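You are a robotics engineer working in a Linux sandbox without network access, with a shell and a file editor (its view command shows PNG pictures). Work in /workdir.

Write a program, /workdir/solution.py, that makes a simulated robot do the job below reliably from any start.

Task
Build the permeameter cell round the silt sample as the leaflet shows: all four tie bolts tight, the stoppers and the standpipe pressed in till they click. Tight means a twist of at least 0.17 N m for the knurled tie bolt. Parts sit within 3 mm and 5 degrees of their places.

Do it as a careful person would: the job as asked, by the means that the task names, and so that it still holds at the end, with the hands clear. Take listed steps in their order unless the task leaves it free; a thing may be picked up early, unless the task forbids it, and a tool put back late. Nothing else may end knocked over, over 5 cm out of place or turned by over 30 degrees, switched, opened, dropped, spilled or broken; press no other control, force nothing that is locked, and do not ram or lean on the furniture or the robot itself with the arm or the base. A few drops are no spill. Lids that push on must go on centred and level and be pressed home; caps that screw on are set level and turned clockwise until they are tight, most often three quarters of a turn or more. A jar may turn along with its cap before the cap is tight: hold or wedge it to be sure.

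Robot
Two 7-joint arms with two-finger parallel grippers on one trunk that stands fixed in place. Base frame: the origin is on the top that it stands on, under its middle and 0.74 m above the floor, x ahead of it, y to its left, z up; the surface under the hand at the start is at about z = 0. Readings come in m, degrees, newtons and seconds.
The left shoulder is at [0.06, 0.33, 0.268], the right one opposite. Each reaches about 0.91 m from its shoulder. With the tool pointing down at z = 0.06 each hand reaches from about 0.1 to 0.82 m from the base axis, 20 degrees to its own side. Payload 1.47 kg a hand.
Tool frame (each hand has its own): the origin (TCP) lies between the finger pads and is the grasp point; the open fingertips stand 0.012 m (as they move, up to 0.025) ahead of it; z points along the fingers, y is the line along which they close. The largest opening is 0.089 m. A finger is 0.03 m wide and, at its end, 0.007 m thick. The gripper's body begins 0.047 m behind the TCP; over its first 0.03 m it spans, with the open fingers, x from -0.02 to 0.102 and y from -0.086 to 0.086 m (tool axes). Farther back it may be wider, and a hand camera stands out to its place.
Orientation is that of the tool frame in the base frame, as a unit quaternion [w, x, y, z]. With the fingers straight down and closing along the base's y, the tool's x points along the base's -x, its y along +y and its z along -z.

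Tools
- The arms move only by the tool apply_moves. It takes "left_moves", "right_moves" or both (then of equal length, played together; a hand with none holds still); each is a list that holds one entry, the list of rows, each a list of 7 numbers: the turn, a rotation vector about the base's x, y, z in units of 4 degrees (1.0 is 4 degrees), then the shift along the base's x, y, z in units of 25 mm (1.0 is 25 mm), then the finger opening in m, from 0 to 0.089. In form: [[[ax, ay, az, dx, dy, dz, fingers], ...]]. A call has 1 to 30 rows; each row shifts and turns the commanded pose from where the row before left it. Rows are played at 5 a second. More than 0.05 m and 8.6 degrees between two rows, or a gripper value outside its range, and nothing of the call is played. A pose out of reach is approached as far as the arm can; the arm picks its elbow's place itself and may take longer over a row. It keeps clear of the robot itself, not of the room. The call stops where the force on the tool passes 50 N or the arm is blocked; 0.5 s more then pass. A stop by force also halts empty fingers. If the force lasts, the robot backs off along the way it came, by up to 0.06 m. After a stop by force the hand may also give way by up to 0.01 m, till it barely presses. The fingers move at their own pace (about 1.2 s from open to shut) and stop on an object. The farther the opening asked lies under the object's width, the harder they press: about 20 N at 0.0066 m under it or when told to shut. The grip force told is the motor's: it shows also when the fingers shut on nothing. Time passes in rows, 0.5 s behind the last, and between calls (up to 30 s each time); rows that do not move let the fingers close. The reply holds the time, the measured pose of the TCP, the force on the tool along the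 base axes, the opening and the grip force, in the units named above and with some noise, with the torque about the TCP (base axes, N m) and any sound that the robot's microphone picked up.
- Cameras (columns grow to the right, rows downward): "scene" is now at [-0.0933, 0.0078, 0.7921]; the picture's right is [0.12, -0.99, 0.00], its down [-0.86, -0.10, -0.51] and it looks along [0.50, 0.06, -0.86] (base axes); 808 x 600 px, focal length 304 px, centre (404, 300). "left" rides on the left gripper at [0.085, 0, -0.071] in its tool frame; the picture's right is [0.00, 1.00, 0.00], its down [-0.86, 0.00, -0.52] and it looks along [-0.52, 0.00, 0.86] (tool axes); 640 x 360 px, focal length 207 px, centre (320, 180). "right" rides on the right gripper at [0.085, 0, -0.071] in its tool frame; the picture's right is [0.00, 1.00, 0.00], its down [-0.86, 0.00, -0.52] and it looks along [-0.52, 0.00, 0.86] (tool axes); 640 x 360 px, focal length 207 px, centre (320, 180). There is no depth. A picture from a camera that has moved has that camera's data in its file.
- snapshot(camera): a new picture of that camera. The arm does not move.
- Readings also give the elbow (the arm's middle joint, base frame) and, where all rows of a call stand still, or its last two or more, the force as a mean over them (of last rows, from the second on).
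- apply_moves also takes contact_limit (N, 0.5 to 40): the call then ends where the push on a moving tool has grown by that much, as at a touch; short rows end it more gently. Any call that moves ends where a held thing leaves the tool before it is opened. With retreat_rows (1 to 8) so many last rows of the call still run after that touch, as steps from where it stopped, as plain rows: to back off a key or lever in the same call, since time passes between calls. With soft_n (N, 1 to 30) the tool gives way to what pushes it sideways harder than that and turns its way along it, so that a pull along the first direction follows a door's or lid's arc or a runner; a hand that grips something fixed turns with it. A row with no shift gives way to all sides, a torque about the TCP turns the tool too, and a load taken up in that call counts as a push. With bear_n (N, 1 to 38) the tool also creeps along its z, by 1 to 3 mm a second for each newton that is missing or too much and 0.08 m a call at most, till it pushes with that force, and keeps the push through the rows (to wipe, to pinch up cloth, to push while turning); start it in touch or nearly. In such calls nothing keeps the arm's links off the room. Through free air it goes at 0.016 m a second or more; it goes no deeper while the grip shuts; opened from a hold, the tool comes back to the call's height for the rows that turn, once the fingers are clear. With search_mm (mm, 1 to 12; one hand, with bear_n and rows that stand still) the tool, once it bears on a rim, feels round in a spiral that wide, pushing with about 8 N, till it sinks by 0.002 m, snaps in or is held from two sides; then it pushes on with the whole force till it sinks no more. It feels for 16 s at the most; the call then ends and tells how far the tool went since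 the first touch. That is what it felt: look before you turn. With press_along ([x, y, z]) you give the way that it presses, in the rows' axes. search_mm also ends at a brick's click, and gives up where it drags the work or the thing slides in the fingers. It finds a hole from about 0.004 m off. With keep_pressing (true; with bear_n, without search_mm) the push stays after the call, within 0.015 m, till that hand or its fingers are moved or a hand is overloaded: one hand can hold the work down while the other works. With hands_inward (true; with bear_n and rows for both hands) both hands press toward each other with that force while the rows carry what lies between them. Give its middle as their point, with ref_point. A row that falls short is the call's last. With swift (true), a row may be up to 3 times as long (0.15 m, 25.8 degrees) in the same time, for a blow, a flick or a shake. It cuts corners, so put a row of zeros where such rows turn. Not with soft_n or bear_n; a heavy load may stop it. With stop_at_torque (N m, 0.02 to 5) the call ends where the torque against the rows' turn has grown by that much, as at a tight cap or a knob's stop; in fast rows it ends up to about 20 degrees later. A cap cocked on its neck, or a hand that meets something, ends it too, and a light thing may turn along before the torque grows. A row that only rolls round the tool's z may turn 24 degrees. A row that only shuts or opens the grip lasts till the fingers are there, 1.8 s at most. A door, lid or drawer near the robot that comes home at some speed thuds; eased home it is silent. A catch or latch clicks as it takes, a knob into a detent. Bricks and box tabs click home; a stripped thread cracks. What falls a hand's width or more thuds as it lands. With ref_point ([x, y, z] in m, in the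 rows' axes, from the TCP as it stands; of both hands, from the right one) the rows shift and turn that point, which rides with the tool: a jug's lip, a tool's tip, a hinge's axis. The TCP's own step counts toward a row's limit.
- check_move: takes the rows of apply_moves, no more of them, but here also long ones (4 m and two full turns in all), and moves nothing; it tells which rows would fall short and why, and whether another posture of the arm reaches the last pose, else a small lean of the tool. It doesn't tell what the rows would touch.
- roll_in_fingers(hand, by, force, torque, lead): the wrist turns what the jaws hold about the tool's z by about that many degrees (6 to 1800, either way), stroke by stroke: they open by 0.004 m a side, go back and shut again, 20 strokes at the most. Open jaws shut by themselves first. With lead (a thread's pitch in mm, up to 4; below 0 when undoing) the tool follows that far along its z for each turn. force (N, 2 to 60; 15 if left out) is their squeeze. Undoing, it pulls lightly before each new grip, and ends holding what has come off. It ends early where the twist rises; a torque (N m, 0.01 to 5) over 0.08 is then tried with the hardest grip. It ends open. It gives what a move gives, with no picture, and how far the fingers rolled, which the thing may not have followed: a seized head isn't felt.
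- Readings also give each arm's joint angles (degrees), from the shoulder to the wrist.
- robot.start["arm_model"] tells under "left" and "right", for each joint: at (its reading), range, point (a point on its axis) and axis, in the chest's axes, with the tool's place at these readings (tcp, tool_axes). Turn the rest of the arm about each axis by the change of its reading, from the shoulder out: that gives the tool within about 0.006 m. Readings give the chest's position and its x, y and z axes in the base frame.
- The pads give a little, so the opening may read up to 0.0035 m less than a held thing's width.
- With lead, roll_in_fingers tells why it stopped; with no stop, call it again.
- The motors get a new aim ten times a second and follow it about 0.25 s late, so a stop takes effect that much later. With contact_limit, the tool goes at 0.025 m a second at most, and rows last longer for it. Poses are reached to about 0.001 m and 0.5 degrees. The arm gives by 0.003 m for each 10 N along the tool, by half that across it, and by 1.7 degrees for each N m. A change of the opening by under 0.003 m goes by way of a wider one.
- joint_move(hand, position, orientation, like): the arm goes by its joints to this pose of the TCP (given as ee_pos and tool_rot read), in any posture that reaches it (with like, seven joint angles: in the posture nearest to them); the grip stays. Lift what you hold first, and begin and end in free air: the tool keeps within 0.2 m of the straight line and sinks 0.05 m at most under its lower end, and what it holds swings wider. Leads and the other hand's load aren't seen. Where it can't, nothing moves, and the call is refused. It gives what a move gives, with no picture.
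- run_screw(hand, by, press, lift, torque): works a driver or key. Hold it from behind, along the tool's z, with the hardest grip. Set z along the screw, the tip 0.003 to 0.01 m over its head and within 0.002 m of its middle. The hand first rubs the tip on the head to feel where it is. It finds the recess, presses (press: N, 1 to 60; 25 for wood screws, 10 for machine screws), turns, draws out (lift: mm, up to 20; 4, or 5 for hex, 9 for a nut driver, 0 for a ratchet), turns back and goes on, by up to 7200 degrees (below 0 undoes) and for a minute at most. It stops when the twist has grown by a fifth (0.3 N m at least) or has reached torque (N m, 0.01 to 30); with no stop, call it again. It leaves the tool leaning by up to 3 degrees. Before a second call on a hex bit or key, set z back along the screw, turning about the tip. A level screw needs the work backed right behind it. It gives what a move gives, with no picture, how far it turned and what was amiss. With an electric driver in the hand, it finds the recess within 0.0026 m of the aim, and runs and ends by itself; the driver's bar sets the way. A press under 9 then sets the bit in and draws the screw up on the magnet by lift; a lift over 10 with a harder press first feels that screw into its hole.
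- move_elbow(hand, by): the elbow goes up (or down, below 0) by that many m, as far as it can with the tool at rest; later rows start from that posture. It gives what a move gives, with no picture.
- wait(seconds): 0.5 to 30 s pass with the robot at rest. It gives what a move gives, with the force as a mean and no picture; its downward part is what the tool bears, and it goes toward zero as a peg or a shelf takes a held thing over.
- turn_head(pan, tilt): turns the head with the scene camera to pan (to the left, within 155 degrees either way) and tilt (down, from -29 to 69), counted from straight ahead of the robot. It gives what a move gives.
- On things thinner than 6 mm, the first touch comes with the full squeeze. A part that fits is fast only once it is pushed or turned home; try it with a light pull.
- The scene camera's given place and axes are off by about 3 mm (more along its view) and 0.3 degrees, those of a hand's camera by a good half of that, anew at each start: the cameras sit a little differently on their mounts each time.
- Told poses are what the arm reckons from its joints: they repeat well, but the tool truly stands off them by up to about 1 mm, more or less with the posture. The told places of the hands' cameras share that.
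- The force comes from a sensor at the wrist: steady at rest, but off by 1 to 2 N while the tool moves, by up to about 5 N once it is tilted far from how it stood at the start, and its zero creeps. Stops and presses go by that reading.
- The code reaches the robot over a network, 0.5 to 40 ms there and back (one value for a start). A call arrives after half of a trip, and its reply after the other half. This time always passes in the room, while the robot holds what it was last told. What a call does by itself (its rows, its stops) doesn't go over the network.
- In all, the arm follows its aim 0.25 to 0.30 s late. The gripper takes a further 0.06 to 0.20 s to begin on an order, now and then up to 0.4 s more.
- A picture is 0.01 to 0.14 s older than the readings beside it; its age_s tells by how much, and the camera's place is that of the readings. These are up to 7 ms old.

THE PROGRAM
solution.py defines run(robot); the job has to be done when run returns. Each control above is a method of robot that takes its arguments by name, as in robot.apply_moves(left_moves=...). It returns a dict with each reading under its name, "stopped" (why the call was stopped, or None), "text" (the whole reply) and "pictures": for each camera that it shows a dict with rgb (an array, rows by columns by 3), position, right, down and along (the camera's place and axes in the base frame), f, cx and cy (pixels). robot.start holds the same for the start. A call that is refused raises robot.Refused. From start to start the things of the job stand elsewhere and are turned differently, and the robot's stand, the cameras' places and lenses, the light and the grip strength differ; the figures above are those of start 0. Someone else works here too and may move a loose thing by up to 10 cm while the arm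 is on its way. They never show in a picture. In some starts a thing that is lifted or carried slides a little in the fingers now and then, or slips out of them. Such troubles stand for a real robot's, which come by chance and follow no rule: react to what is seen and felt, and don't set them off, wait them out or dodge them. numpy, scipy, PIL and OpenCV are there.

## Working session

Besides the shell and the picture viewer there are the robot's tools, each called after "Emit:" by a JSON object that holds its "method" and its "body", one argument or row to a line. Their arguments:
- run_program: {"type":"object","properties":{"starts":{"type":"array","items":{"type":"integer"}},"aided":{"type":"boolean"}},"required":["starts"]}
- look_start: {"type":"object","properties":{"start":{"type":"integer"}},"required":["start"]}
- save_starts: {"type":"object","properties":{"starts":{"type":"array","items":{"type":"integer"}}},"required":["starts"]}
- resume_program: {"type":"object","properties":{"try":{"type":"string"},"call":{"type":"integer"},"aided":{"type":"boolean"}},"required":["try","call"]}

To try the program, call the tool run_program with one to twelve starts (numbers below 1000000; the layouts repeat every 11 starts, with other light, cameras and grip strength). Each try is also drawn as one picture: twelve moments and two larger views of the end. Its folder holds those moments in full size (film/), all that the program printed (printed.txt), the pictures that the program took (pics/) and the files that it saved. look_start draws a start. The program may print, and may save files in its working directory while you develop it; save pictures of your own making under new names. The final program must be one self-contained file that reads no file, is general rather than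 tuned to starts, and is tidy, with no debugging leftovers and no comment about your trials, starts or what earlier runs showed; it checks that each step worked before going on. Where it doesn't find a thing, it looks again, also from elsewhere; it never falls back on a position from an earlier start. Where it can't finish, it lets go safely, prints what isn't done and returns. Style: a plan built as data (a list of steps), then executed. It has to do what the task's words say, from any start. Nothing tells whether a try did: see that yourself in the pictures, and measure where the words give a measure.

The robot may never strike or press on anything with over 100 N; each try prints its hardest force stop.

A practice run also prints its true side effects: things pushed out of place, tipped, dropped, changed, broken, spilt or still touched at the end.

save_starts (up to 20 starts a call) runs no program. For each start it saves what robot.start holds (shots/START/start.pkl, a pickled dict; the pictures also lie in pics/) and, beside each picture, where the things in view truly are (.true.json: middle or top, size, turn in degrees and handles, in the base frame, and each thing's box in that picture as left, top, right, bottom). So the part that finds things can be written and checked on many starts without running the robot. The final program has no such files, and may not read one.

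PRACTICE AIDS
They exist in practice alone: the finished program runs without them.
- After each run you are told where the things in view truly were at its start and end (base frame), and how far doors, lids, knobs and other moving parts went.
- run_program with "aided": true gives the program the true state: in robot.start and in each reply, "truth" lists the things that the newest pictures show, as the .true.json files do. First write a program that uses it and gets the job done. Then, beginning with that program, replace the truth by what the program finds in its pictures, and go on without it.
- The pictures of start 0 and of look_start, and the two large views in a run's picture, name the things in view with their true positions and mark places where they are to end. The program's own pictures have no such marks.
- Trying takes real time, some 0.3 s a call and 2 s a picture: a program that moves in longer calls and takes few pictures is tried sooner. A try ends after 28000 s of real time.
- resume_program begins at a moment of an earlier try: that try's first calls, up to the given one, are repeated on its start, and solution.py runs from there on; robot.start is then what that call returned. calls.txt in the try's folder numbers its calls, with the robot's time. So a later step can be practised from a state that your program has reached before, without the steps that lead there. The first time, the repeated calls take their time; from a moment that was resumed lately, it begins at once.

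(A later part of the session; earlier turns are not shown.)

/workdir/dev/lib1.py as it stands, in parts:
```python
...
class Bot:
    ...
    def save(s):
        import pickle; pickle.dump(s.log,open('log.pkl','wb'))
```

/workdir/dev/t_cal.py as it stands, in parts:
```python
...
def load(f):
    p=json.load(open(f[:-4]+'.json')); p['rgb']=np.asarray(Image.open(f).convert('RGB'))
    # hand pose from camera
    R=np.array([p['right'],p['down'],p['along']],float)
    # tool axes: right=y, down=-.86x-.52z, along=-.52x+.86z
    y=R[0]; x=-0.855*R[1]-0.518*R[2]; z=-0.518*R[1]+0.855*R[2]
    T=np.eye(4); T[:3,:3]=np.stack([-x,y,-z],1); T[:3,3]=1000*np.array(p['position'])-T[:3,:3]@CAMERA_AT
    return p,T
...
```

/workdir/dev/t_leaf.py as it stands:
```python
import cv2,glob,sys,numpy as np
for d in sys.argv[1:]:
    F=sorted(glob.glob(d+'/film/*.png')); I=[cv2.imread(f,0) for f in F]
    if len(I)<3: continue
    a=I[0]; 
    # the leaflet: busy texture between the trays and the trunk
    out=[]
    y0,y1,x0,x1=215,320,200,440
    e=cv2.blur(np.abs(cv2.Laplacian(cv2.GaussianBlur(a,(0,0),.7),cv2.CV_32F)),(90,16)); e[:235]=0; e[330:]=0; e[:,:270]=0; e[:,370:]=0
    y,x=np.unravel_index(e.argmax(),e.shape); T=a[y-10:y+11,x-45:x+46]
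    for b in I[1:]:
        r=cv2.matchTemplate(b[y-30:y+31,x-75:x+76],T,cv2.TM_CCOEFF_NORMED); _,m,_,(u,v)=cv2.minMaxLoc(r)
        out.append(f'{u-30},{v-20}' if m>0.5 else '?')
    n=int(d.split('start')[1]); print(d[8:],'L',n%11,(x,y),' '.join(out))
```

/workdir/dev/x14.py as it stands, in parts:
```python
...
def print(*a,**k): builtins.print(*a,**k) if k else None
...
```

```bash
cd /workdir/dev; python3 t_leaf.py ../runs/039_start400* 2>&1 | tail -8; ls ../runs/039_start4000; ls ../runs/039_start4000/film; python3 - <<'E'
from PIL import Image
import glob
ds=sorted(glob.glob('/workdir/runs/039_start*'))
im=Image.open(ds[0]+'/film.png'); print(im.size)
E
```

```text
039_start4000 L 7 (np.int64(331), np.int64(257)) 0,0 0,0 0,0 0,0 0,0 0,0 0,0 0,0 0,0 0,0 0,0
039_start4001 L 8 (np.int64(310), np.int64(248)) 0,0 0,0 0,0 0,0 0,0 0,0 0,0 0,0 0,0 0,0 0,0
039_start4002 L 9 (np.int64(319), np.int64(245)) 0,0 0,0 0,0 0,0 0,0 0,0 0,0 0,0 0,0 -1,-2 -1,-2
039_start4003 L 10 (np.int64(359), np.int64(246)) 0,0 0,0 0,0 0,0 0,0 0,0 0,0 0,0 0,0 0,0 0,0
039_start4004 L 0 (np.int64(299), np.int64(255)) 0,0 0,0 0,0 0,0 0,0 0,0 0,0 0,0 0,0 0,0 0,0
039_start4005 L 1 (np.int64(331), np.int64(241)) 0,0 0,0 0,0 0,0 0,0 0,0 0,0 0,0 0,0 0,0 0,0
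calls.txt
film
film.png
pics
printed.txt
solution.py
00_0s.png
01_40s.png
02_64s.png
03_113s.png
04_169s.png
05_213s.png
06_297s.png
07_371s.png
08_526s.png
09_751s.png
10_851s.png
11_972s.png
(1280, 1000)
```

View /workdir/runs/039_start4001/film.png

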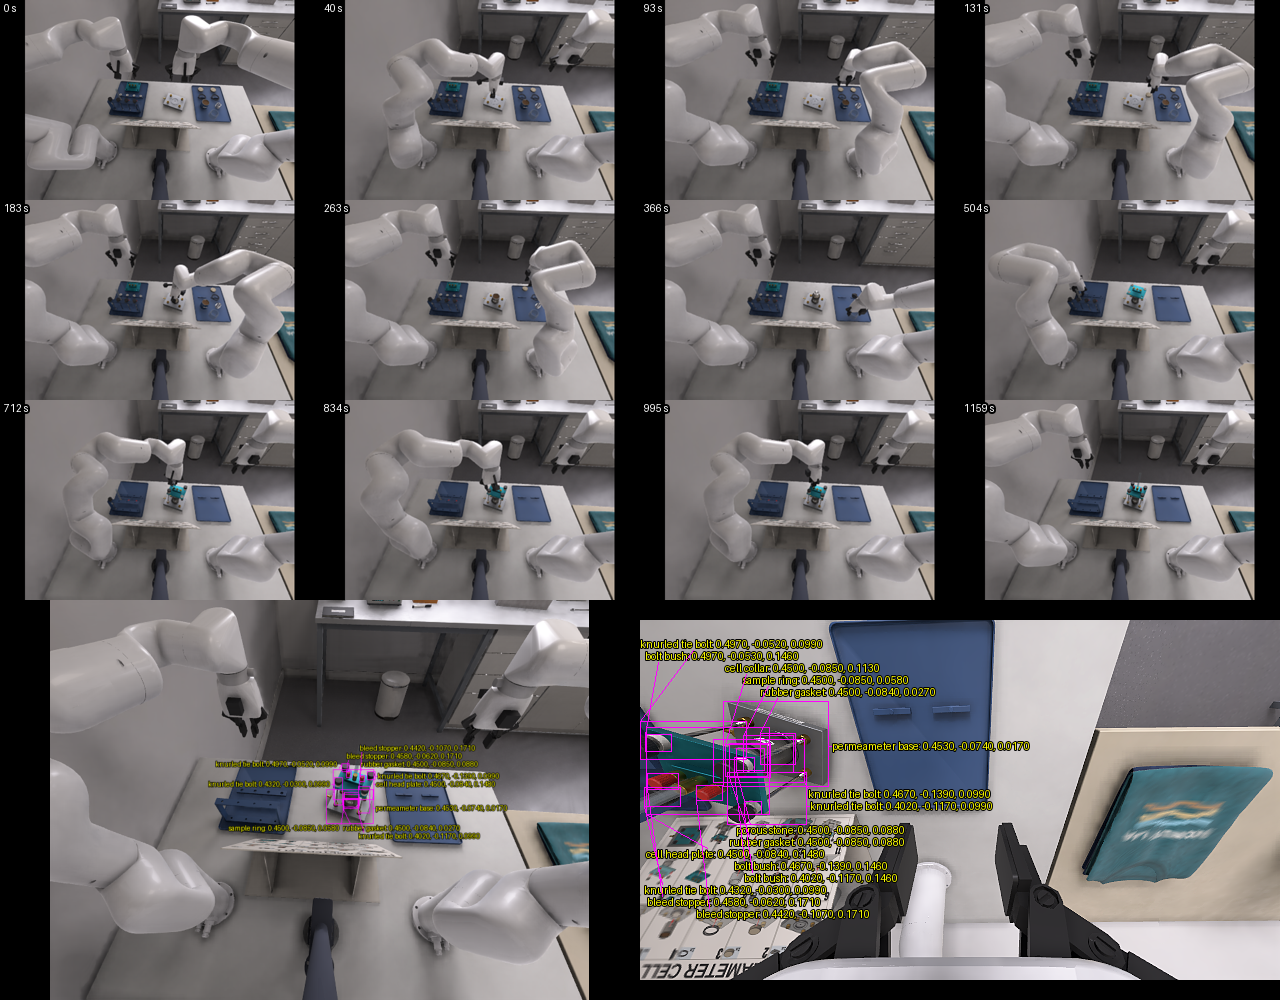

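Emit:
{"method": "run_program", "body": {
  "starts": [4006,4007,4008,4009,4010,4011]
}}

```text
start 4006: the program ran to its end; ended at 1063 s after 500 calls; force stops 0; side effects: none; picture: runs/040_start4006/film.png
truly, at the start (base frame, m): permeameter base middle [0.511, -0.05, 0.017], turned 60.0 degrees; porous stone middle [0.595, -0.308, 0.011], turned 84.0 degrees; rubber gasket middle [0.518, -0.299, 0.015], turned 84.0 degrees; sample ring middle [0.436, -0.29, 0.032], turned 84.0 degrees; porous stone middle [0.584, -0.411, 0.011], turned 84.0 degrees; rubber gasket middle [0.506, -0.403, 0.015], turned 84.0 degrees; cell spring middle [0.425, -0.394, 0.021], turned 84.0 degrees; cell collar middle [0.353, -0.334, 0.026], turned 84.0 degrees; cell head plate middle [0.575, 0.259, 0.023], turned 84.0 degrees; bolt bush middle [0.477, 0.188, 0.013], turned 84.0 degrees; bolt bush middle [0.483, 0.241, 0.013], turned 84.0 degrees; bolt bush middle [0.488, 0.295, 0.013], turned 84.0 degrees; bolt bush middle [0.494, 0.349, 0.013], turned 84.0 degrees; knurled tie bolt middle [0.344, 0.201, 0.078], turned 84.0 degrees; knurled tie bolt middle [0.35, 0.255, 0.078], turned 84.0 degrees; knurled tie bolt middle [0.355, 0.309, 0.078], turned 84.0 degrees
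truly, at the end (base frame, m): permeameter base middle [0.511, -0.05, 0.017], turned 60.0 degrees; rubber gasket middle [0.505, -0.059, 0.027], turned -31.0 degrees; sample ring middle [0.506, -0.06, 0.058], turned 60.0 degrees; porous stone middle [0.506, -0.059, 0.088], turned 85.0 degrees; rubber gasket middle [0.506, -0.059, 0.088], turned 7.0 degrees; cell collar middle [0.505, -0.059, 0.113], turned 84.0 degrees; cell head plate middle [0.505, -0.059, 0.148], turned 60.0 degrees; bolt bush middle [0.512, -0.116, 0.146], turned 46.0 degrees; bolt bush middle [0.558, -0.037, 0.146], turned 83.0 degrees; bolt bush middle [0.453, -0.082, 0.146], turned 52.0 degrees; knurled tie bolt middle [0.512, -0.116, 0.099], turned -38.0 degrees; knurled tie bolt middle [0.499, -0.003, 0.099], turned -36.0 degrees; knurled tie bolt middle [0.558, -0.037, 0.099], turned -7.0 degrees; knurled tie bolt middle [0.453, -0.082, 0.099], turned 179.0 degrees; bleed stopper middle [0.517, -0.039, 0.171], turned 99.0 degrees; bleed stopper middle [0.493, -0.08, 0.171], turned 158.0 degrees
lay the upper stone: the fingers did not get the porous stone
lay the upper stone: the porous stone is not where it was
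The cell is built.

start 4007: the program ran to its end; ended at 1041 s after 501 calls; force stops 0; side effects: none; picture: runs/040_start4007/film.png
truly, at the start (base frame, m): permeameter base middle [0.468, 0.097, 0.017], turned 86.0 degrees; porous stone middle [0.593, -0.153, 0.011], turned 87.0 degrees; rubber gasket middle [0.515, -0.149, 0.015], turned 87.0 degrees; sample ring middle [0.433, -0.144, 0.032], turned 87.0 degrees; porous stone middle [0.587, -0.257, 0.011], turned 87.0 degrees; rubber gasket middle [0.509, -0.253, 0.015], turned 87.0 degrees; cell spring middle [0.427, -0.248, 0.021], turned 87.0 degrees; cell collar middle [0.352, -0.192, 0.026], turned 87.0 degrees; cell head plate middle [0.569, 0.345, 0.023], turned 90.0 degrees; bolt bush middle [0.48, 0.264, 0.013], turned 90.0 degrees; bolt bush middle [0.479, 0.318, 0.013], turned 90.0 degrees; bolt bush middle [0.479, 0.372, 0.013], turned 90.0 degrees; bolt bush middle [0.479, 0.426, 0.013], turned 90.0 degrees; knurled tie bolt middle [0.346, 0.264, 0.078], turned 90.0 degrees; knurled tie bolt middle [0.345, 0.318, 0.078], turned 90.0 degrees; knurled tie bolt middle [0.345, 0.372, 0.078], turned 90.0 degrees
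truly, at the end (base frame, m): permeameter base middle [0.467, 0.097, 0.017], turned 86.0 degrees; rubber gasket middle [0.467, 0.086, 0.027], turned 74.0 degrees; sample ring middle [0.466, 0.085, 0.058], turned 85.0 degrees; porous stone middle [0.466, 0.087, 0.088], turned 86.0 degrees; rubber gasket middle [0.467, 0.087, 0.088], turned 6.0 degrees; cell collar middle [0.466, 0.086, 0.113], turned 86.0 degrees; cell head plate middle [0.466, 0.086, 0.148], turned 86.0 degrees; bolt bush middle [0.497, 0.037, 0.146], turned 63.0 degrees; bolt bush middle [0.436, 0.134, 0.146], turned 66.0 degrees; bolt bush middle [0.504, 0.129, 0.146], turned 72.0 degrees; bolt bush middle [0.429, 0.042, 0.146], turned 100.0 degrees; knurled tie bolt middle [0.436, 0.134, 0.099], turned -11.0 degrees; knurled tie bolt middle [0.504, 0.129, 0.099], turned -1.0 degrees; knurled tie bolt middle [0.429, 0.042, 0.099], turned -178.0 degrees; knurled tie bolt middle [0.497, 0.037, 0.099], turned 167.0 degrees; bleed stopper middle [0.468, 0.11, 0.171], turned 22.0 degrees
The cell is built.

start 4008: the program ran to its end; ended at 1079 s after 532 calls; force stops 0; side effects: none; picture: runs/040_start4008/film.png
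truly, at the start (base frame, m): permeameter base middle [0.405, -0.064, 0.017], turned 85.0 degrees; porous stone middle [0.588, -0.244, 0.011], turned 91.0 degrees; rubber gasket middle [0.51, -0.246, 0.015], turned 91.0 degrees; sample ring middle [0.428, -0.248, 0.032], turned 91.0 degrees; porous stone middle [0.591, -0.348, 0.011], turned 91.0 degrees; rubber gasket middle [0.513, -0.35, 0.015], turned 91.0 degrees; cell spring middle [0.431, -0.352, 0.021], turned 91.0 degrees; cell collar middle [0.352, -0.302, 0.026], turned 91.0 degrees; cell head plate middle [0.585, 0.193, 0.023], turned 90.0 degrees; bolt bush middle [0.495, 0.112, 0.013], turned 90.0 degrees; bolt bush middle [0.495, 0.166, 0.013], turned 90.0 degrees; bolt bush middle [0.494, 0.22, 0.013], turned 90.0 degrees; bolt bush middle [0.494, 0.274, 0.013], turned 90.0 degrees; knurled tie bolt middle [0.361, 0.111, 0.078], turned 90.0 degrees; knurled tie bolt middle [0.361, 0.165, 0.078], turned 90.0 degrees; knurled tie bolt middle [0.36, 0.219, 0.078], turned 90.0 degrees
truly, at the end (base frame, m): permeameter base middle [0.405, -0.064, 0.017], turned 85.0 degrees; rubber gasket middle [0.404, -0.075, 0.027], turned 73.0 degrees; sample ring middle [0.403, -0.075, 0.058], turned -99.0 degrees; porous stone middle [0.404, -0.074, 0.088], turned 91.0 degrees; rubber gasket middle [0.403, -0.075, 0.088], turned 6.0 degrees; cell collar middle [0.404, -0.075, 0.113], turned 91.0 degrees; cell head plate middle [0.404, -0.075, 0.148], turned 85.0 degrees; bolt bush middle [0.374, -0.026, 0.146], turned 43.0 degrees; bolt bush middle [0.433, -0.124, 0.146], turned 67.0 degrees; bolt bush middle [0.366, -0.118, 0.146], turned 96.0 degrees; bolt bush middle [0.441, -0.032, 0.146], turned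 102.0 degrees; knurled tie bolt middle [0.374, -0.026, 0.099], turned 45.0 degrees; knurled tie bolt middle [0.434, -0.124, 0.099], turned 38.0 degrees; knurled tie bolt middle [0.366, -0.118, 0.099], turned 6.0 degrees; knurled tie bolt middle [0.442, -0.032, 0.099], turned 6.0 degrees; bleed stopper middle [0.401, -0.099, 0.171], turned 13.0 degrees
stand the sample ring: the right hand did not arrive (stopped in row 12 (right hand): the held thing left the tool; the commanded pose is now the measured one)
stand the sample ring: the sample ring is not on its seat
The cell is built.

start 4009: the program ran to its end; ended at 2874 s after 1893 calls; force stops 0; side effects: none; picture: runs/040_start4009/film.png
truly, at the start (base frame, m): permeameter base middle [0.473, 0.179, 0.017], turned 102.0 degrees; porous stone middle [0.577, -0.027, 0.011], turned 91.0 degrees; rubber gasket middle [0.499, -0.028, 0.015], turned 91.0 degrees; sample ring middle [0.417, -0.029, 0.032], turned 91.0 degrees; porous stone middle [0.578, -0.131, 0.011], turned 91.0 degrees; rubber gasket middle [0.5, -0.132, 0.015], turned 91.0 degrees; cell spring middle [0.418, -0.133, 0.021], turned 91.0 degrees; cell collar middle [0.339, -0.082, 0.026], turned 91.0 degrees; cell head plate middle [0.567, 0.419, 0.023], turned 91.0 degrees; bolt bush middle [0.478, 0.336, 0.013], turned 91.0 degrees; bolt bush middle [0.477, 0.39, 0.013], turned 91.0 degrees; knurled tie bolt middle [0.344, 0.334, 0.078], turned 91.0 degrees; knurled tie bolt middle [0.343, 0.388, 0.078], turned 91.0 degrees; knurled tie bolt middle [0.342, 0.442, 0.078], turned 91.0 degrees; knurled tie bolt middle [0.341, 0.496, 0.078], turned 91.0 degrees; tie bolt tray middle [0.463, 0.417, 0.063],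 turned 91.0 degrees
truly, at the end (base frame, m): permeameter base middle [0.473, 0.179, 0.017], turned 102.0 degrees; rubber gasket middle [0.476, 0.168, 0.028], turned -63.0 degrees; sample ring middle [0.475, 0.169, 0.058], turned 102.0 degrees; porous stone middle [0.476, 0.169, 0.088], turned -8.0 degrees; rubber gasket middle [0.476, 0.169, 0.089], turned -39.0 degrees; cell spring middle [0.475, 0.169, 0.112], turned 91.0 degrees; cell collar middle [0.475, 0.168, 0.113], turned -8.0 degrees; cell head plate middle [0.475, 0.168, 0.149], turned -76.0 degrees; bolt bush middle [0.519, 0.132, 0.147], turned 85.0 degrees; bolt bush middle [0.43, 0.204, 0.147], turned 83.0 degrees; bolt bush middle [0.496, 0.22, 0.147], turned 106.0 degrees; bolt bush middle [0.453, 0.114, 0.147], turned 105.0 degrees; knurled tie bolt middle [0.344, 0.334, 0.078], turned 91.0 degrees; knurled tie bolt middle [0.343, 0.388, 0.078], turned 91.0 degrees; knurled tie bolt middle [0.342, 0.442, 0.078], turned 91.0 degrees; knurled tie bolt middle [0.341, 0.496, 0.078], turned 91.0 degrees
put in bolt 1: the tie bolt is not where it was
put in bolt 1: the tie bolt is not where it was
put in bolt 1: the tie bolt is not where it was
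put in bolt 1: the tie bolt is not where it was
put in bolt 1: the tie bolt is not where it was
put in bolt 1: the tie bolt is not where it was
put in bolt 1: the tie bolt is not where it was
put in bolt 1: the tie bolt is not where it was
put in bolt 1: the tie bolt is not where it was
put in bolt 1: the tie bolt is not where it was
put in bolt 1: the tie bolt is not where it was
put in bolt 1: the tie bolt is not where it was
Not done: put in bolt 1, start bolt 1, put in bolt 2, start bolt 2, put in bolt 3, start bolt 3, put in bolt 4, start bolt 4, snug bolt 1, snug bolt 2, snug bolt 3, snug bolt 4, draw down bolt 1, draw down bolt 2, draw down bolt 3, draw down bolt 4, tighten the bolts, press in stopper 1, press in stopper 2, press in the standpipe

start 4010: the program ran to its end; ended at 1051 s after 517 calls; force stops 0; side effects: none; picture: runs/040_start4010/film.png
truly, at the start (base frame, m): permeameter base middle [0.492, 0.055, 0.017], turned 57.0 degrees; porous stone middle [0.598, -0.169, 0.011], turned 89.0 degrees; rubber gasket middle [0.52, -0.168, 0.015], turned 89.0 degrees; sample ring middle [0.438, -0.167, 0.032], turned 89.0 degrees; porous stone middle [0.596, -0.273, 0.011], turned 89.0 degrees; rubber gasket middle [0.518, -0.272, 0.015], turned 89.0 degrees; cell spring middle [0.436, -0.271, 0.021], turned 89.0 degrees; cell collar middle [0.359, -0.217, 0.026], turned 89.0 degrees; cell head plate middle [0.576, 0.367, 0.023], turned 86.0 degrees; bolt bush middle [0.481, 0.293, 0.013], turned 86.0 degrees; bolt bush middle [0.484, 0.347, 0.013], turned 86.0 degrees; bolt bush middle [0.488, 0.401, 0.013], turned 86.0 degrees; bolt bush middle [0.492, 0.454, 0.013], turned 86.0 degrees; knurled tie bolt middle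 [0.347, 0.302, 0.078], turned 86.0 degrees; knurled tie bolt middle [0.351, 0.356, 0.078], turned 86.0 degrees; knurled tie bolt middle [0.354, 0.41, 0.078], turned 86.0 degrees
truly, at the end (base frame, m): permeameter base middle [0.491, 0.055, 0.017], turned 57.0 degrees; rubber gasket middle [0.485, 0.046, 0.027], turned 64.0 degrees; sample ring middle [0.486, 0.046, 0.058], turned 56.0 degrees; porous stone middle [0.485, 0.046, 0.088], turned 88.0 degrees; rubber gasket middle [0.486, 0.046, 0.088], turned 6.0 degrees; cell collar middle [0.486, 0.046, 0.113], turned 89.0 degrees; cell head plate middle [0.485, 0.046, 0.148], turned 57.0 degrees; bolt bush middle [0.488, -0.011, 0.146], turned 40.0 degrees; bolt bush middle [0.539, 0.066, 0.146], turned 85.0 degrees; bolt bush middle [0.432, 0.026, 0.146], turned 39.0 degrees; knurled tie bolt middle [0.539, 0.066, 0.099], turned -7.0 degrees; knurled tie bolt middle [0.432, 0.026, 0.099], turned 164.0 degrees; knurled tie bolt middle [0.489, -0.011, 0.099], turned 145.0 degrees; knurled tie bolt middle [0.482, 0.103, 0.099], turned 107.0 degrees; bleed stopper middle [0.498, 0.066, 0.171], turned 101.0 degrees; bleed stopper middle [0.472, 0.026, 0.171], turned 162.0 degrees
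The cell is built.

start 4011: the program ran to its end; ended at 1025 s after 490 calls; force stops 0; side effects: none; picture: runs/040_start4011/film.png
truly, at the start (base frame, m): permeameter base middle [0.428, -0.027, 0.017], turned 72.0 degrees; porous stone middle [0.588, -0.284, 0.011], turned 86.0 degrees; rubber gasket middle [0.51, -0.278, 0.015], turned 86.0 degrees; sample ring middle [0.428, -0.273, 0.032], turned 86.0 degrees; porous stone middle [0.581, -0.387, 0.011], turned 86.0 degrees; rubber gasket middle [0.503, -0.382, 0.015], turned 86.0 degrees; cell spring middle [0.421, -0.376, 0.021], turned 86.0 degrees; cell collar middle [0.347, -0.319, 0.026], turned 86.0 degrees; cell head plate middle [0.571, 0.245, 0.023], turned 86.0 degrees; bolt bush middle [0.475, 0.171, 0.013], turned 86.0 degrees; bolt bush middle [0.479, 0.225, 0.013], turned 86.0 degrees; bolt bush middle [0.483, 0.278, 0.013], turned 86.0 degrees; bolt bush middle [0.487, 0.332, 0.013], turned 86.0 degrees; knurled tie bolt middle [0.341, 0.181, 0.078], turned 86.0 degrees; knurled tie bolt middle [0.345, 0.235, 0.078], turned 86.0 degrees; knurled tie bolt middle [0.35, 0.289, 0.078], turned 86.0 degrees
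truly, at the end (base frame, m): permeameter base middle [0.428, -0.027, 0.017], turned 72.0 degrees; rubber gasket middle [0.424, -0.036, 0.027], turned 61.0 degrees; sample ring middle [0.424, -0.037, 0.058], turned 72.0 degrees; porous stone middle [0.424, -0.036, 0.088], turned 86.0 degrees; rubber gasket middle [0.424, -0.036, 0.088], turned 1.0 degrees; cell collar middle [0.424, -0.037, 0.113], turned 86.0 degrees; cell head plate middle [0.424, -0.037, 0.148], turned 72.0 degrees; bolt bush middle [0.442, -0.091, 0.146], turned 47.0 degrees; bolt bush middle [0.471, -0.004, 0.146], turned 92.0 degrees; bolt bush middle [0.378, -0.07, 0.146], turned 92.0 degrees; knurled tie bolt middle [0.442, -0.091, 0.099], turned -10.0 degrees; knurled tie bolt middle [0.406, 0.017, 0.099], turned -32.0 degrees; knurled tie bolt middle [0.471, -0.004, 0.099], turned -9.0 degrees; knurled tie bolt middle [0.378, -0.07, 0.099], turned -179.0 degrees; bleed stopper middle [0.432, -0.014, 0.171], turned 113.0 degrees; bleed stopper middle [0.417, -0.059, 0.171], turned 175.0 degrees
The cell is built.
```

```bash
cd /workdir/runs/040_start4009; ls pics/*.png | wc -l; python3 - <<'E'
import json,glob
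fs=sorted(glob.glob('pics/*.json'),key=lambda f:int(f.split('/')[1].split('_')[0]))
print(json.load(open(fs[60])))
import numpy as np
for f in fs[52:100]:
    j=json.load(open(f)); print(f[5:-5],np.round(np.array(j['position'])*1000).astype(int).tolist(),np.round(j['along'],2).tolist())
E
cd /workdir/dev; cat t_v.py; grep -n "^BOLT" -A3 p1_vision.py; grep -n "def bolt_outline" -A12 p1_vision.py
```

```text
641
{'position': [0.4755, 0.0842, 0.1981], 'right': [-1.0, -0.0004, 0.0015], 'down': [0.0005, 0.8567, 0.5159], 'along': [-0.0015, 0.5159, -0.8567], 'f': 206.6, 'cx': 320.0, 'cy': 180.0, 'age_s': 0.02}
183_right [499, 84, 141] [-0.26, 0.45, -0.86]
191_right [499, 82, 162] [-0.26, 0.45, -0.86]
199_right [504, -18, 177] [-0.52, -0.07, -0.85]
204_right [503, -17, 121] [-0.52, -0.07, -0.85]
207_right [556, 196, 186] [-0.49, -0.17, -0.86]
213_right [557, 196, 194] [-0.49, -0.17, -0.86]
217_right [663, -119, 155] [-0.51, -0.07, -0.85]
222_right [664, -119, 100] [-0.52, -0.07, -0.85]
226_right [476, 84, 198] [-0.0, 0.52, -0.86]
231_right [477, 83, 223] [-0.0, 0.52, -0.86]
235_right [523, -46, 158] [0.0, -0.52, -0.85]
242_right [523, -46, 103] [0.0, -0.52, -0.85]
245_right [530, 99, 202] [-0.41, 0.32, -0.85]
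251_right [531, 98, 222] [-0.41, 0.32, -0.85]
259_right [504, -122, 162] [-0.52, -0.07, -0.85]
265_right [503, -122, 106] [-0.51, -0.07, -0.85]
268_right [560, 180, 228] [-0.51, -0.07, -0.86]
274_right [560, 180, 243] [-0.51, -0.07, -0.86]
278_right [425, -70, 166] [-0.51, -0.07, -0.86]
282_right [426, -70, 111] [-0.51, -0.07, -0.85]
286_right [477, 84, 269] [0.0, 0.52, -0.85]
291_right [478, 84, 243] [-0.01, 0.52, -0.85]
296_left [568, 503, 171] [0.0, -0.52, -0.85]
301_left [566, 503, 117] [0.01, -0.52, -0.85]
304_left [495, 86, 271] [-0.11, 0.51, -0.85]
309_left [493, 84, 288] [-0.11, 0.51, -0.85]
313_left [563, 347, 162] [-0.51, -0.07, -0.86]
318_left [564, 347, 108] [-0.51, -0.07, -0.86]
321_left [604, 128, 262] [-0.52, -0.0, -0.86]
326_left [604, 129, 288] [-0.52, 0.0, -0.86]
330_left [562, 401, 163] [-0.51, -0.07, -0.86]
337_left [563, 401, 108] [-0.52, -0.07, -0.85]
340_left [520, 205, 263] [-0.52, 0.0, -0.86]
344_left [520, 204, 246] [-0.52, 0.0, -0.86]
357_left [517, 205, 286] [-0.53, -0.0, -0.85]
362_left [561, 455, 162] [-0.51, -0.07, -0.86]
366_left [562, 455, 107] [-0.51, -0.07, -0.86]
369_left [579, 252, 262] [-0.47, -0.2, -0.86]
373_left [576, 253, 246] [-0.47, -0.2, -0.86]
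395_left [576, 253, 288] [-0.47, -0.2, -0.86]
406_left [497, 305, 287] [0.0, -0.52, -0.85]
413_left [561, 509, 162] [-0.51, -0.06, -0.86]
418_left [561, 508, 108] [-0.51, -0.06, -0.86]
421_left [532, 149, 262] [-0.48, -0.2, -0.85]
427_left [533, 149, 246] [-0.48, -0.2, -0.85]
444_left [533, 148, 287] [-0.48, -0.2, -0.85]
448_left [343, 379, 303] [0.0, 0.33, -0.94]
450_left [392, 364, 301] [-0.13, 0.5, -0.86]
import pickle,re,sys,time
exec(open('p1_vision.py').read()+open('p2_arm.py').read()+open('p3_job.py').read())
from geo import sheet
np.set_printoptions(precision=2,suppress=True,linewidth=160)
def note(*a): pass
def nums(s): return np.array([float(x) for x in re.findall(r'-?\d+\.?\d*(?:e-?\d+)?',s.replace('float64','').replace('float32',''))])
def views_of(run):
    T=open(f'../runs/{run}/trace.txt').read().split('\n'); D=pickle.load(open(f'../runs/{run}/log.pkl','rb')); V={}; last={}
    M={s:nums([l for l in T if 'calibrated '+s in l][-1]) for s in SIDES}
    for n,name,kw,r in D['log']:
        if name=='snapshot' and kw['camera'] in SIDES:
            s=kw['camera']; V[n]=(r['pictures'][s],M[s][:6],last,s,r.get('truth'))
        elif name!='snapshot': last=r
    def view(n):
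        p,m,r,s,t=V[n]; a=Arm.__new__(Arm); a.reply,a.side=r,s
        v=View(p,m,[f.moved(a.pose) for f in fingers(a.width)]); v.truth=t; v.hand=a.pose; return v
    return view,sorted(V),pose_at(*M['left'][6:10])
def crop(v,c,half=60,z=4):
    u,w=v.project(np.array(c,float)); im=np.asarray(v.picture['rgb'])
    return cv2.resize(cv2.getRectSubPix(im,(2*half,2*half),(float(u),float(w))),None,fx=z,fy=z,interpolation=cv2.INTER_CUBIC)
300:BOLT = Part("tie bolt", lambda eye: drum(eye, 12.3, 135.5, 147.8, DARK),
301-            (solid(135, 148, 12.5), solid(127, 135, 7), solid(0, 127, 2.5)),
302-            "black", spots(148, 4, 9), width=24.9, tips=133, lean=12)
303-STOPPER = Part("stopper", lambda eye: drum(eye, 6.6, 9.3, 25, RED), (solid(0, 25, 6.5),),
```

```bash
cd /workdir/runs/040_start4009; python3 - <<'E'
import json,glob
fs=sorted(glob.glob('pics/*.json'),key=lambda f:int(f.split('/')[1].split('_')[0]))
import numpy as np
for f in fs[98:135]:
    j=json.load(open(f)); print(f[5:-5],np.round(np.array(j['position'])*1000).astype(int).tolist(),np.round(j['along'],2).tolist())
from PIL import Image
ims=[Image.open(f[:-5]+'.png') for f in fs[98:104]]
W=Image.new('RGB',(1280,1080))
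for k,i in enumerate(ims): W.paste(i,((k%2)*640,(k//2)*360))
W.save('/tmp/m.png')
E
cd /workdir/dev; grep -n "^def search" -A48 p1_vision.py; grep -n "^def evidence" -A22 p1_vision.py
```

```text
448_left [343, 379, 303] [0.0, 0.33, -0.94]
450_left [392, 364, 301] [-0.13, 0.5, -0.86]
453_left [453, 448, 301] [-0.52, 0.0, -0.85]
457_left [387, 538, 301] [-0.14, -0.5, -0.86]
461_left [520, 403, 290] [-0.52, -0.0, -0.85]
463_left [459, 508, 290] [-0.52, -0.0, -0.86]
465_left [455, 448, 290] [-0.52, -0.0, -0.86]
467_left [391, 364, 301] [-0.14, 0.5, -0.86]
469_left [454, 449, 300] [-0.52, 0.0, -0.85]
471_left [388, 538, 301] [-0.14, -0.5, -0.86]
476_left [644, 408, 289] [-0.52, -0.0, -0.85]
478_left [585, 512, 290] [-0.52, -0.0, -0.86]
480_left [470, 453, 290] [-0.52, -0.0, -0.86]
483_right [645, -70, 289] [-0.52, -0.0, -0.86]
485_right [585, -177, 290] [-0.52, -0.0, -0.86]
487_right [470, -118, 290] [-0.52, -0.0, -0.86]
491_left [413, 247, 300] [-0.14, 0.5, -0.86]
493_left [475, 336, 300] [-0.52, -0.0, -0.85]
495_left [412, 424, 301] [-0.13, -0.5, -0.85]
500_left [370, 410, 301] [-0.14, 0.5, -0.86]
502_left [435, 496, 300] [-0.52, -0.0, -0.85]
506_left [368, 583, 301] [-0.13, -0.5, -0.86]
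508_left [438, 389, 306] [-0.13, 0.5, -0.86]
512_left [506, 477, 304] [-0.52, -0.0, -0.85]
514_left [439, 563, 305] [-0.13, -0.5, -0.86]
519_right [616, 74, 291] [-0.52, -0.0, -0.85]
521_right [585, -7, 291] [-0.52, -0.0, -0.86]
523_right [470, 53, 290] [-0.52, -0.0, -0.85]
529_left [645, 238, 290] [-0.52, -0.0, -0.86]
531_left [585, 343, 290] [-0.52, -0.0, -0.86]
533_left [471, 282, 290] [-0.52, 0.0, -0.86]
535_left [485, 161, 304] [-0.14, 0.5, -0.85]
537_left [552, 249, 305] [-0.52, -0.0, -0.85]
539_left [485, 336, 305] [-0.13, -0.5, -0.85]
546_right [712, -79, 290] [-0.52, 0.0, -0.85]
548_right [715, -177, 291] [-0.51, -0.0, -0.86]
550_right [601, -116, 290] [-0.52, -0.0, -0.86]
701:def search(views, part, z, around, reach, known, in_tray=False):
702-    """Where, at a height, within reach of a point and clear of the known solids, the views show a part.
703-
704-    Returns pairs of score and pose, best first.
705-    """
706-    places = grid(around, reach, [z], 1.5)
707-    if in_tray:
708-        places = places[over_tray(views, places * [1, 1, 0] + [0, 0, TRAY_FLOOR])]
709-    for other in known:
710-        if other.top > z + 2:
711-            places = places[other.gap(places + [0, 0, other.top - z]) > part.radius / 2]
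712-    guesses = []
713-    for view in views:
714-        for found in find_head(view, z) if part is HEAD else find_round(view, part, places):
715-            pose = pose_at(*found.pose[:2, 3], z, yaw_of(found.pose))
716-            if found.match > 0.3 and all(np.linalg.norm(pose - g) > 1.5 for g in guesses):
717-                guesses.append(pose)
718-    found = []
719-    for score, pose in sorted((evidence(views, part, g, known) for g in guesses), key=lambda e: -e[0]):
720-        if all(apart(pose, other) > 1.5 * part.radius for _, other in found):
721-            found.append((score, pose))
722-    return found
666:def evidence(views, part, pose, blocks):
667-    """How well the views bear out a part at a pose, from 0 to 1, and its pose by their mean."""
668-    scores, weights, places = [], [], []
669-    for view in views:
670-        found = fit([view], part, pose, (2, 2, 0.15, 2 * (part is HEAD), 0, 0), blocks, (2.0, 1.5))
671-        if found.seen > 0.3:
672-            scores.append(found.match * (apart(found.pose, pose) < 5) * view.shows_colour(part, found.pose, blocks))
673-            weights.append(found.seen / np.linalg.norm(view.eye - pose[:3, 3]) ** 2)
674-            places.append(found.pose[:2, 3])
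675-    if not np.any(scores):
676-        return 0.0, pose
677-    mean = np.average(places, axis=0, weights=np.multiply(weights, scores))
678-    return np.average(scores, weights=weights) * min(1.0, 0.5 + 0.25 * len(scores)), pose_at(*mean, pose[2, 3], yaw_of(pose))
679-
680-
681-def over_tray(views, points):
682-    """Which points lie within a tray's outline in all the views that take them in."""
683-    pixels = [view.project(points) for view in views]
684-    framed = np.array([view.in_frame(p) for view, p in zip(views, pixels)])
685-    within = np.array([view.read(p, view.trays()) > 0.5 for view, p in zip(views, pixels)])
686-    return framed.any(0) & (within | ~framed).all(0)
687-
688-
```

View /tmp/m.png

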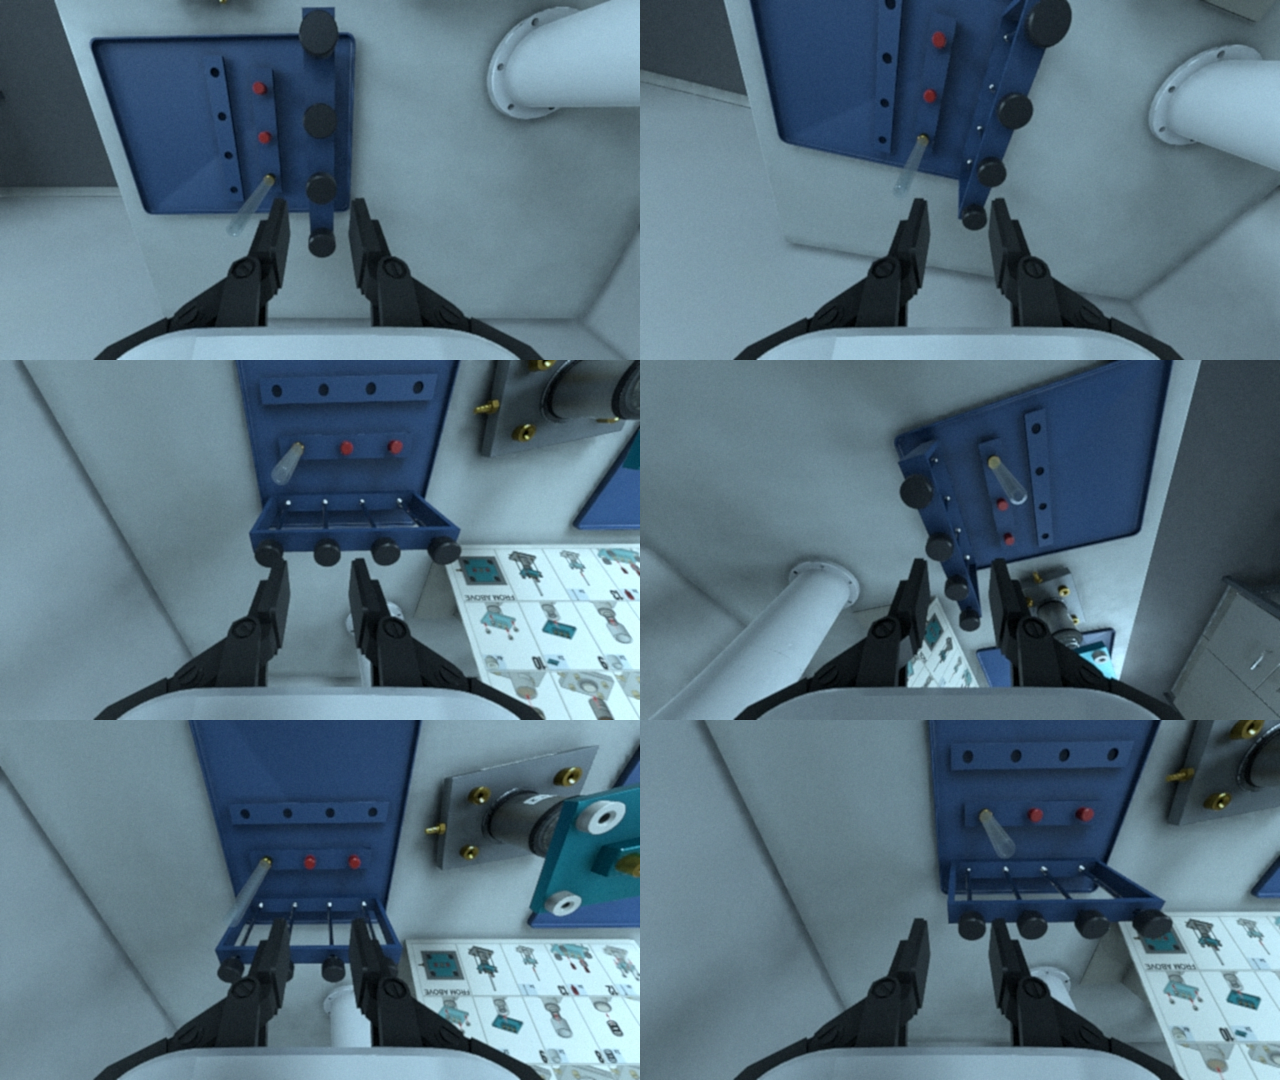

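```bash
cd /workdir/dev; grep -n "^class View" -A135 p1_vision.py
```

```text
311:class View:
312-    """A picture, white-balanced, with its camera; mount corrects the camera's told place."""
313-
314-    def __init__(self, picture, mount=np.zeros(6), blocks=()):
315-        self.picture, self.blocks = picture, list(blocks)
316-        self.focal, self.centre = picture["f"], np.array([picture["cx"], picture["cy"]])
317-        self.set_mount(mount)
318-        rgb = np.asarray(picture["rgb"], np.float32)
319-        some = rgb[::4, ::4].reshape(-1, 3)
320-        pale = some[(np.ptp(some, axis=1) < 0.22 * some.max(1)) & (some.max(1) < 250) & (some.min(1) > 90)]
321-        cast = np.median(pale / pale.mean(1, keepdims=True), axis=0) if len(pale) > 50 else np.ones(3)
322-        grey, speck = rgb.mean(2), cv2.getStructuringElement(cv2.MORPH_ELLIPSE, (5, 5))
323-        roughness = cv2.morphologyEx(grey, cv2.MORPH_CLOSE, speck) - cv2.morphologyEx(grey, cv2.MORPH_OPEN, speck)
324-        self.image = np.dstack([rgb / cast.astype(np.float32), np.minimum(1.5 * roughness, 50)])
325-        self.white = float(np.percentile(some.mean(1), 92))
326-
327-    def set_mount(self, mount):
328-        told = np.array([self.picture[k] for k in ("right", "down", "along")], float)
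329-        self.eye = 1000 * np.asarray(self.picture["position"], float) + mount[:3] @ told
330-        self.axes = Rotation.from_rotvec(mount[3:], degrees=True).as_matrix().T @ told
331-
332-    def project(self, points):
333-        p = (points - self.eye) @ self.axes.T
334-        return p[..., :2] / np.maximum(p[..., 2:], 1.0) * self.focal + self.centre
335-
336-    def on_level(self, pixels, z):
337-        """The points at height z that the pixels show; nan where they look upward."""
338-        flat = (np.asarray(pixels, float) - self.centre) / self.focal
339-        rays = np.concatenate([flat, np.ones_like(flat[..., :1])], -1) @ self.axes
340-        return self.eye + rays * (z - self.eye[2]) / np.where(rays[..., 2:] < -0.05, rays[..., 2:], np.nan)
341-
342-    def read(self, pixels, image=None):
343-        image = self.image if image is None else image
344-        flat = pixels.reshape(-1, 2).astype(np.float32) - 0.5
345-        padded = np.pad(flat, ((0, -len(flat) % 1024), (0, 0))).reshape(-1, 1024, 2)
346-        values = cv2.remap(image, padded, None, cv2.INTER_LINEAR, borderMode=cv2.BORDER_REPLICATE)
347-        return values.reshape(-1, *image.shape[2:])[:len(flat)].reshape(*pixels.shape[:-1], *image.shape[2:])
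348-
349-    def in_frame(self, pixels):
350-        return ((pixels > 3) & (pixels < np.array(self.image.shape[1::-1]) - 3)).all(-1)
351-
352-    def sees(self, points, blocks=()):
353-        """Which points are in the picture and behind neither the fingers nor the given solids."""
354-        seen = self.in_frame(self.project(points))
355-        rays = self.eye - points
356-        rays /= np.linalg.norm(rays, axis=1, keepdims=True)
357-        steps = np.arange(2.0, np.linalg.norm(self.eye - points, axis=1).max() - 30, 3.0)
358-        way = points[:, None] + steps[:, None] * rays[:, None]
359-        for block in [*self.blocks, *blocks]:
360-            seen &= block.gap(way).min(1, initial=np.inf) > 0.3
361-        return seen
362-
363-    @lru_cache(12)
364-    def mask(self, colour):
365-        """The pixels of a class of colour."""
366-        r, g, b, _ = np.moveaxis(cv2.GaussianBlur(self.image, (0, 0), 1.5 if colour == "stone" else 0.6), 2, 0) + 2
367-        light, warmth = (r + g + b) / 3 / self.white, (r - b) / (r + b)
368-        tests = {
369-            "brass": lambda: (warmth > 0.2) & (g > 0.6 * r) & (g - b > 0.8 * (r - g)),
370-            "warm": lambda: (warmth > 0.04) & (g > 0.6 * r),
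371-            "stone": lambda: (warmth > 0.025) & (warmth < 0.22) & (light > 0.4),
372-            "silt": lambda: (warmth > 0.14) & (g > 0.55 * r) & (g - b < 1.4 * (r - g)) & (light < 0.75),
373-            "black": lambda: (light < 0.42) & (abs(warmth) < 0.17) & (abs(r - g) < 0.2 * g),
374-            "white": lambda: (light > 0.6) & (abs(warmth) < 0.12),
375-            "red": lambda: (r > 1.6 * g) & (r > 1.5 * b),
376-            "teal": lambda: (g > 1.45 * r) & (g > 0.85 * b),
377-            "blue": lambda: (warmth < -0.17) & (b > 1.2 * g),
378-        }
379-        return tests[colour]().astype(np.float32)
380-
381-    @lru_cache(6)
382-    def trays(self):
383-        """The pixels within the outlines of the blue trays."""
384-        filled = np.zeros(self.image.shape[:2], np.float32)
385-        for contour in cv2.findContours(self.mask("blue").astype(np.uint8), cv2.RETR_EXTERNAL, cv2.CHAIN_APPROX_SIMPLE)[0]:
386-            if cv2.contourArea(contour) > 1500:
387-                cv2.fillConvexPoly(filled, cv2.convexHull(contour), 1.0)
388-        return filled
389-
390-    def shows_colour(self, part, pose, blocks=()):
391-        """The share of the part's face that has its colour."""
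392-        if part.colour is None:
393-            return 1.0
394-        points = apply(pose, part.face)
395-        points = points[self.sees(points, blocks)]
396-        return float(self.read(self.project(points), self.mask(part.colour)).mean()) if len(points) else 0.5
397-
398-    def normals(self, points, directions):
399-        """The pixels of outline points, and the outline's outward normals there."""
400-        pixels = self.project(points)
401-        along = self.project(points + 0.1 * directions) - pixels
402-        along /= np.maximum(np.linalg.norm(along, axis=-1, keepdims=True), 1e-9)
403-        return pixels, np.stack([-along[..., 1], along[..., 0]], -1)
404-
405-    def edges(self, pixels, normals, cues, window):
406-        """For each outline point: how far out along its normal an edge lies, and how strong it is."""
407-        steps = np.arange(-window - 2, window + 2.01, 0.25)
408-        sideways = normals[:, None, None, ::-1] * [1, -1] * np.array([-1.0, 0, 1])[:, None]
409-        strips = self.read(pixels[:, None, None] + steps[:, None, None] * normals[:, None, None] + sideways)
410-        slope = -4 * gaussian_filter1d(strips.mean(2), 2.0, axis=1, order=1)[:, 8:-8]
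411-        slope, steps = contrast(slope, cues[:, None]), steps[8:-8]
412-        best = np.clip(np.argmax(slope * np.exp(-0.5 * (steps / window) ** 2), 1), 1, len(steps) - 2)
413-        before, peak, after = (slope[np.arange(len(best)), best + k] for k in (-1, 0, 1))
414-        nudge = np.clip(0.5 * (before - after) / np.minimum(before - 2 * peak + after, -1e-6), -1, 1)
415-        return steps[best] + 0.25 * nudge, peak
416-
417-    @lru_cache(6)
418-    def edge_maps(self, cue, spread):
419-        """For each of 16 ways that an outline may face: how much of an edge of that kind is near each pixel."""
420-        soft = cv2.GaussianBlur(self.image, (0, 0), 1.0)
421-        soft[..., :3] += 3.5 * (not any(cue)) * (soft[..., :3] - soft[..., :3].mean(2, keepdims=True))      # faint tints count
422-        by_row, by_column = np.gradient(-2.5 * soft, axis=(0, 1))
423-        steps = [contrast(np.float32(np.cos(a)) * by_column + np.float32(np.sin(a)) * by_row, np.float32(cue))
424-                 for a in np.arange(16) * np.pi / 8]
425-        steps = np.maximum(steps - (not any(cue)) * 1.5 * np.roll(steps, 4, 0), 0)
426-        maps = np.array([cv2.dilate(step / (step + 6), np.ones((spread, spread))) for step in steps], np.float32)
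427-        maps[:, [0, -1]] = maps[:, :, [0, -1]] = 0.2
428-        return maps
429-
430-    def agreement(self, points, directions, cues, blur=0.8):
431-        """How well outline points (..., n, 3) lie on edges of their kind, from -1 to 1 for each."""
432-        pixels, normals = self.normals(points, directions)
433-        soft = cv2.GaussianBlur(self.image, (0, 0), blur)
434-        step = contrast(self.read(pixels - blur * normals, soft) - self.read(pixels + blur * normals, soft), cues)
435-        return step / (abs(step) + 8) * self.in_frame(pixels)
436-
437-
438-def contrast(change, cues):
439-    return np.where(cues.any(-1), (change * cues).sum(-1), np.linalg.norm(change[..., :3], axis=-1))
440-
441-
442-# ---------------------------------------------------------------- finding and fitting
443-
444-ON_LEVEL = (20, 20, 0.15, 0, 0, 0)      # spreads, as the arguments of pose_at: a round part that stands
445-TURNING = (20, 20, 0.15, 20, 0, 0)      # a plate that lies flat
446-STANDING = (5, 5, 5, 0, 0, 0)           # an upright part whose height is in doubt
```

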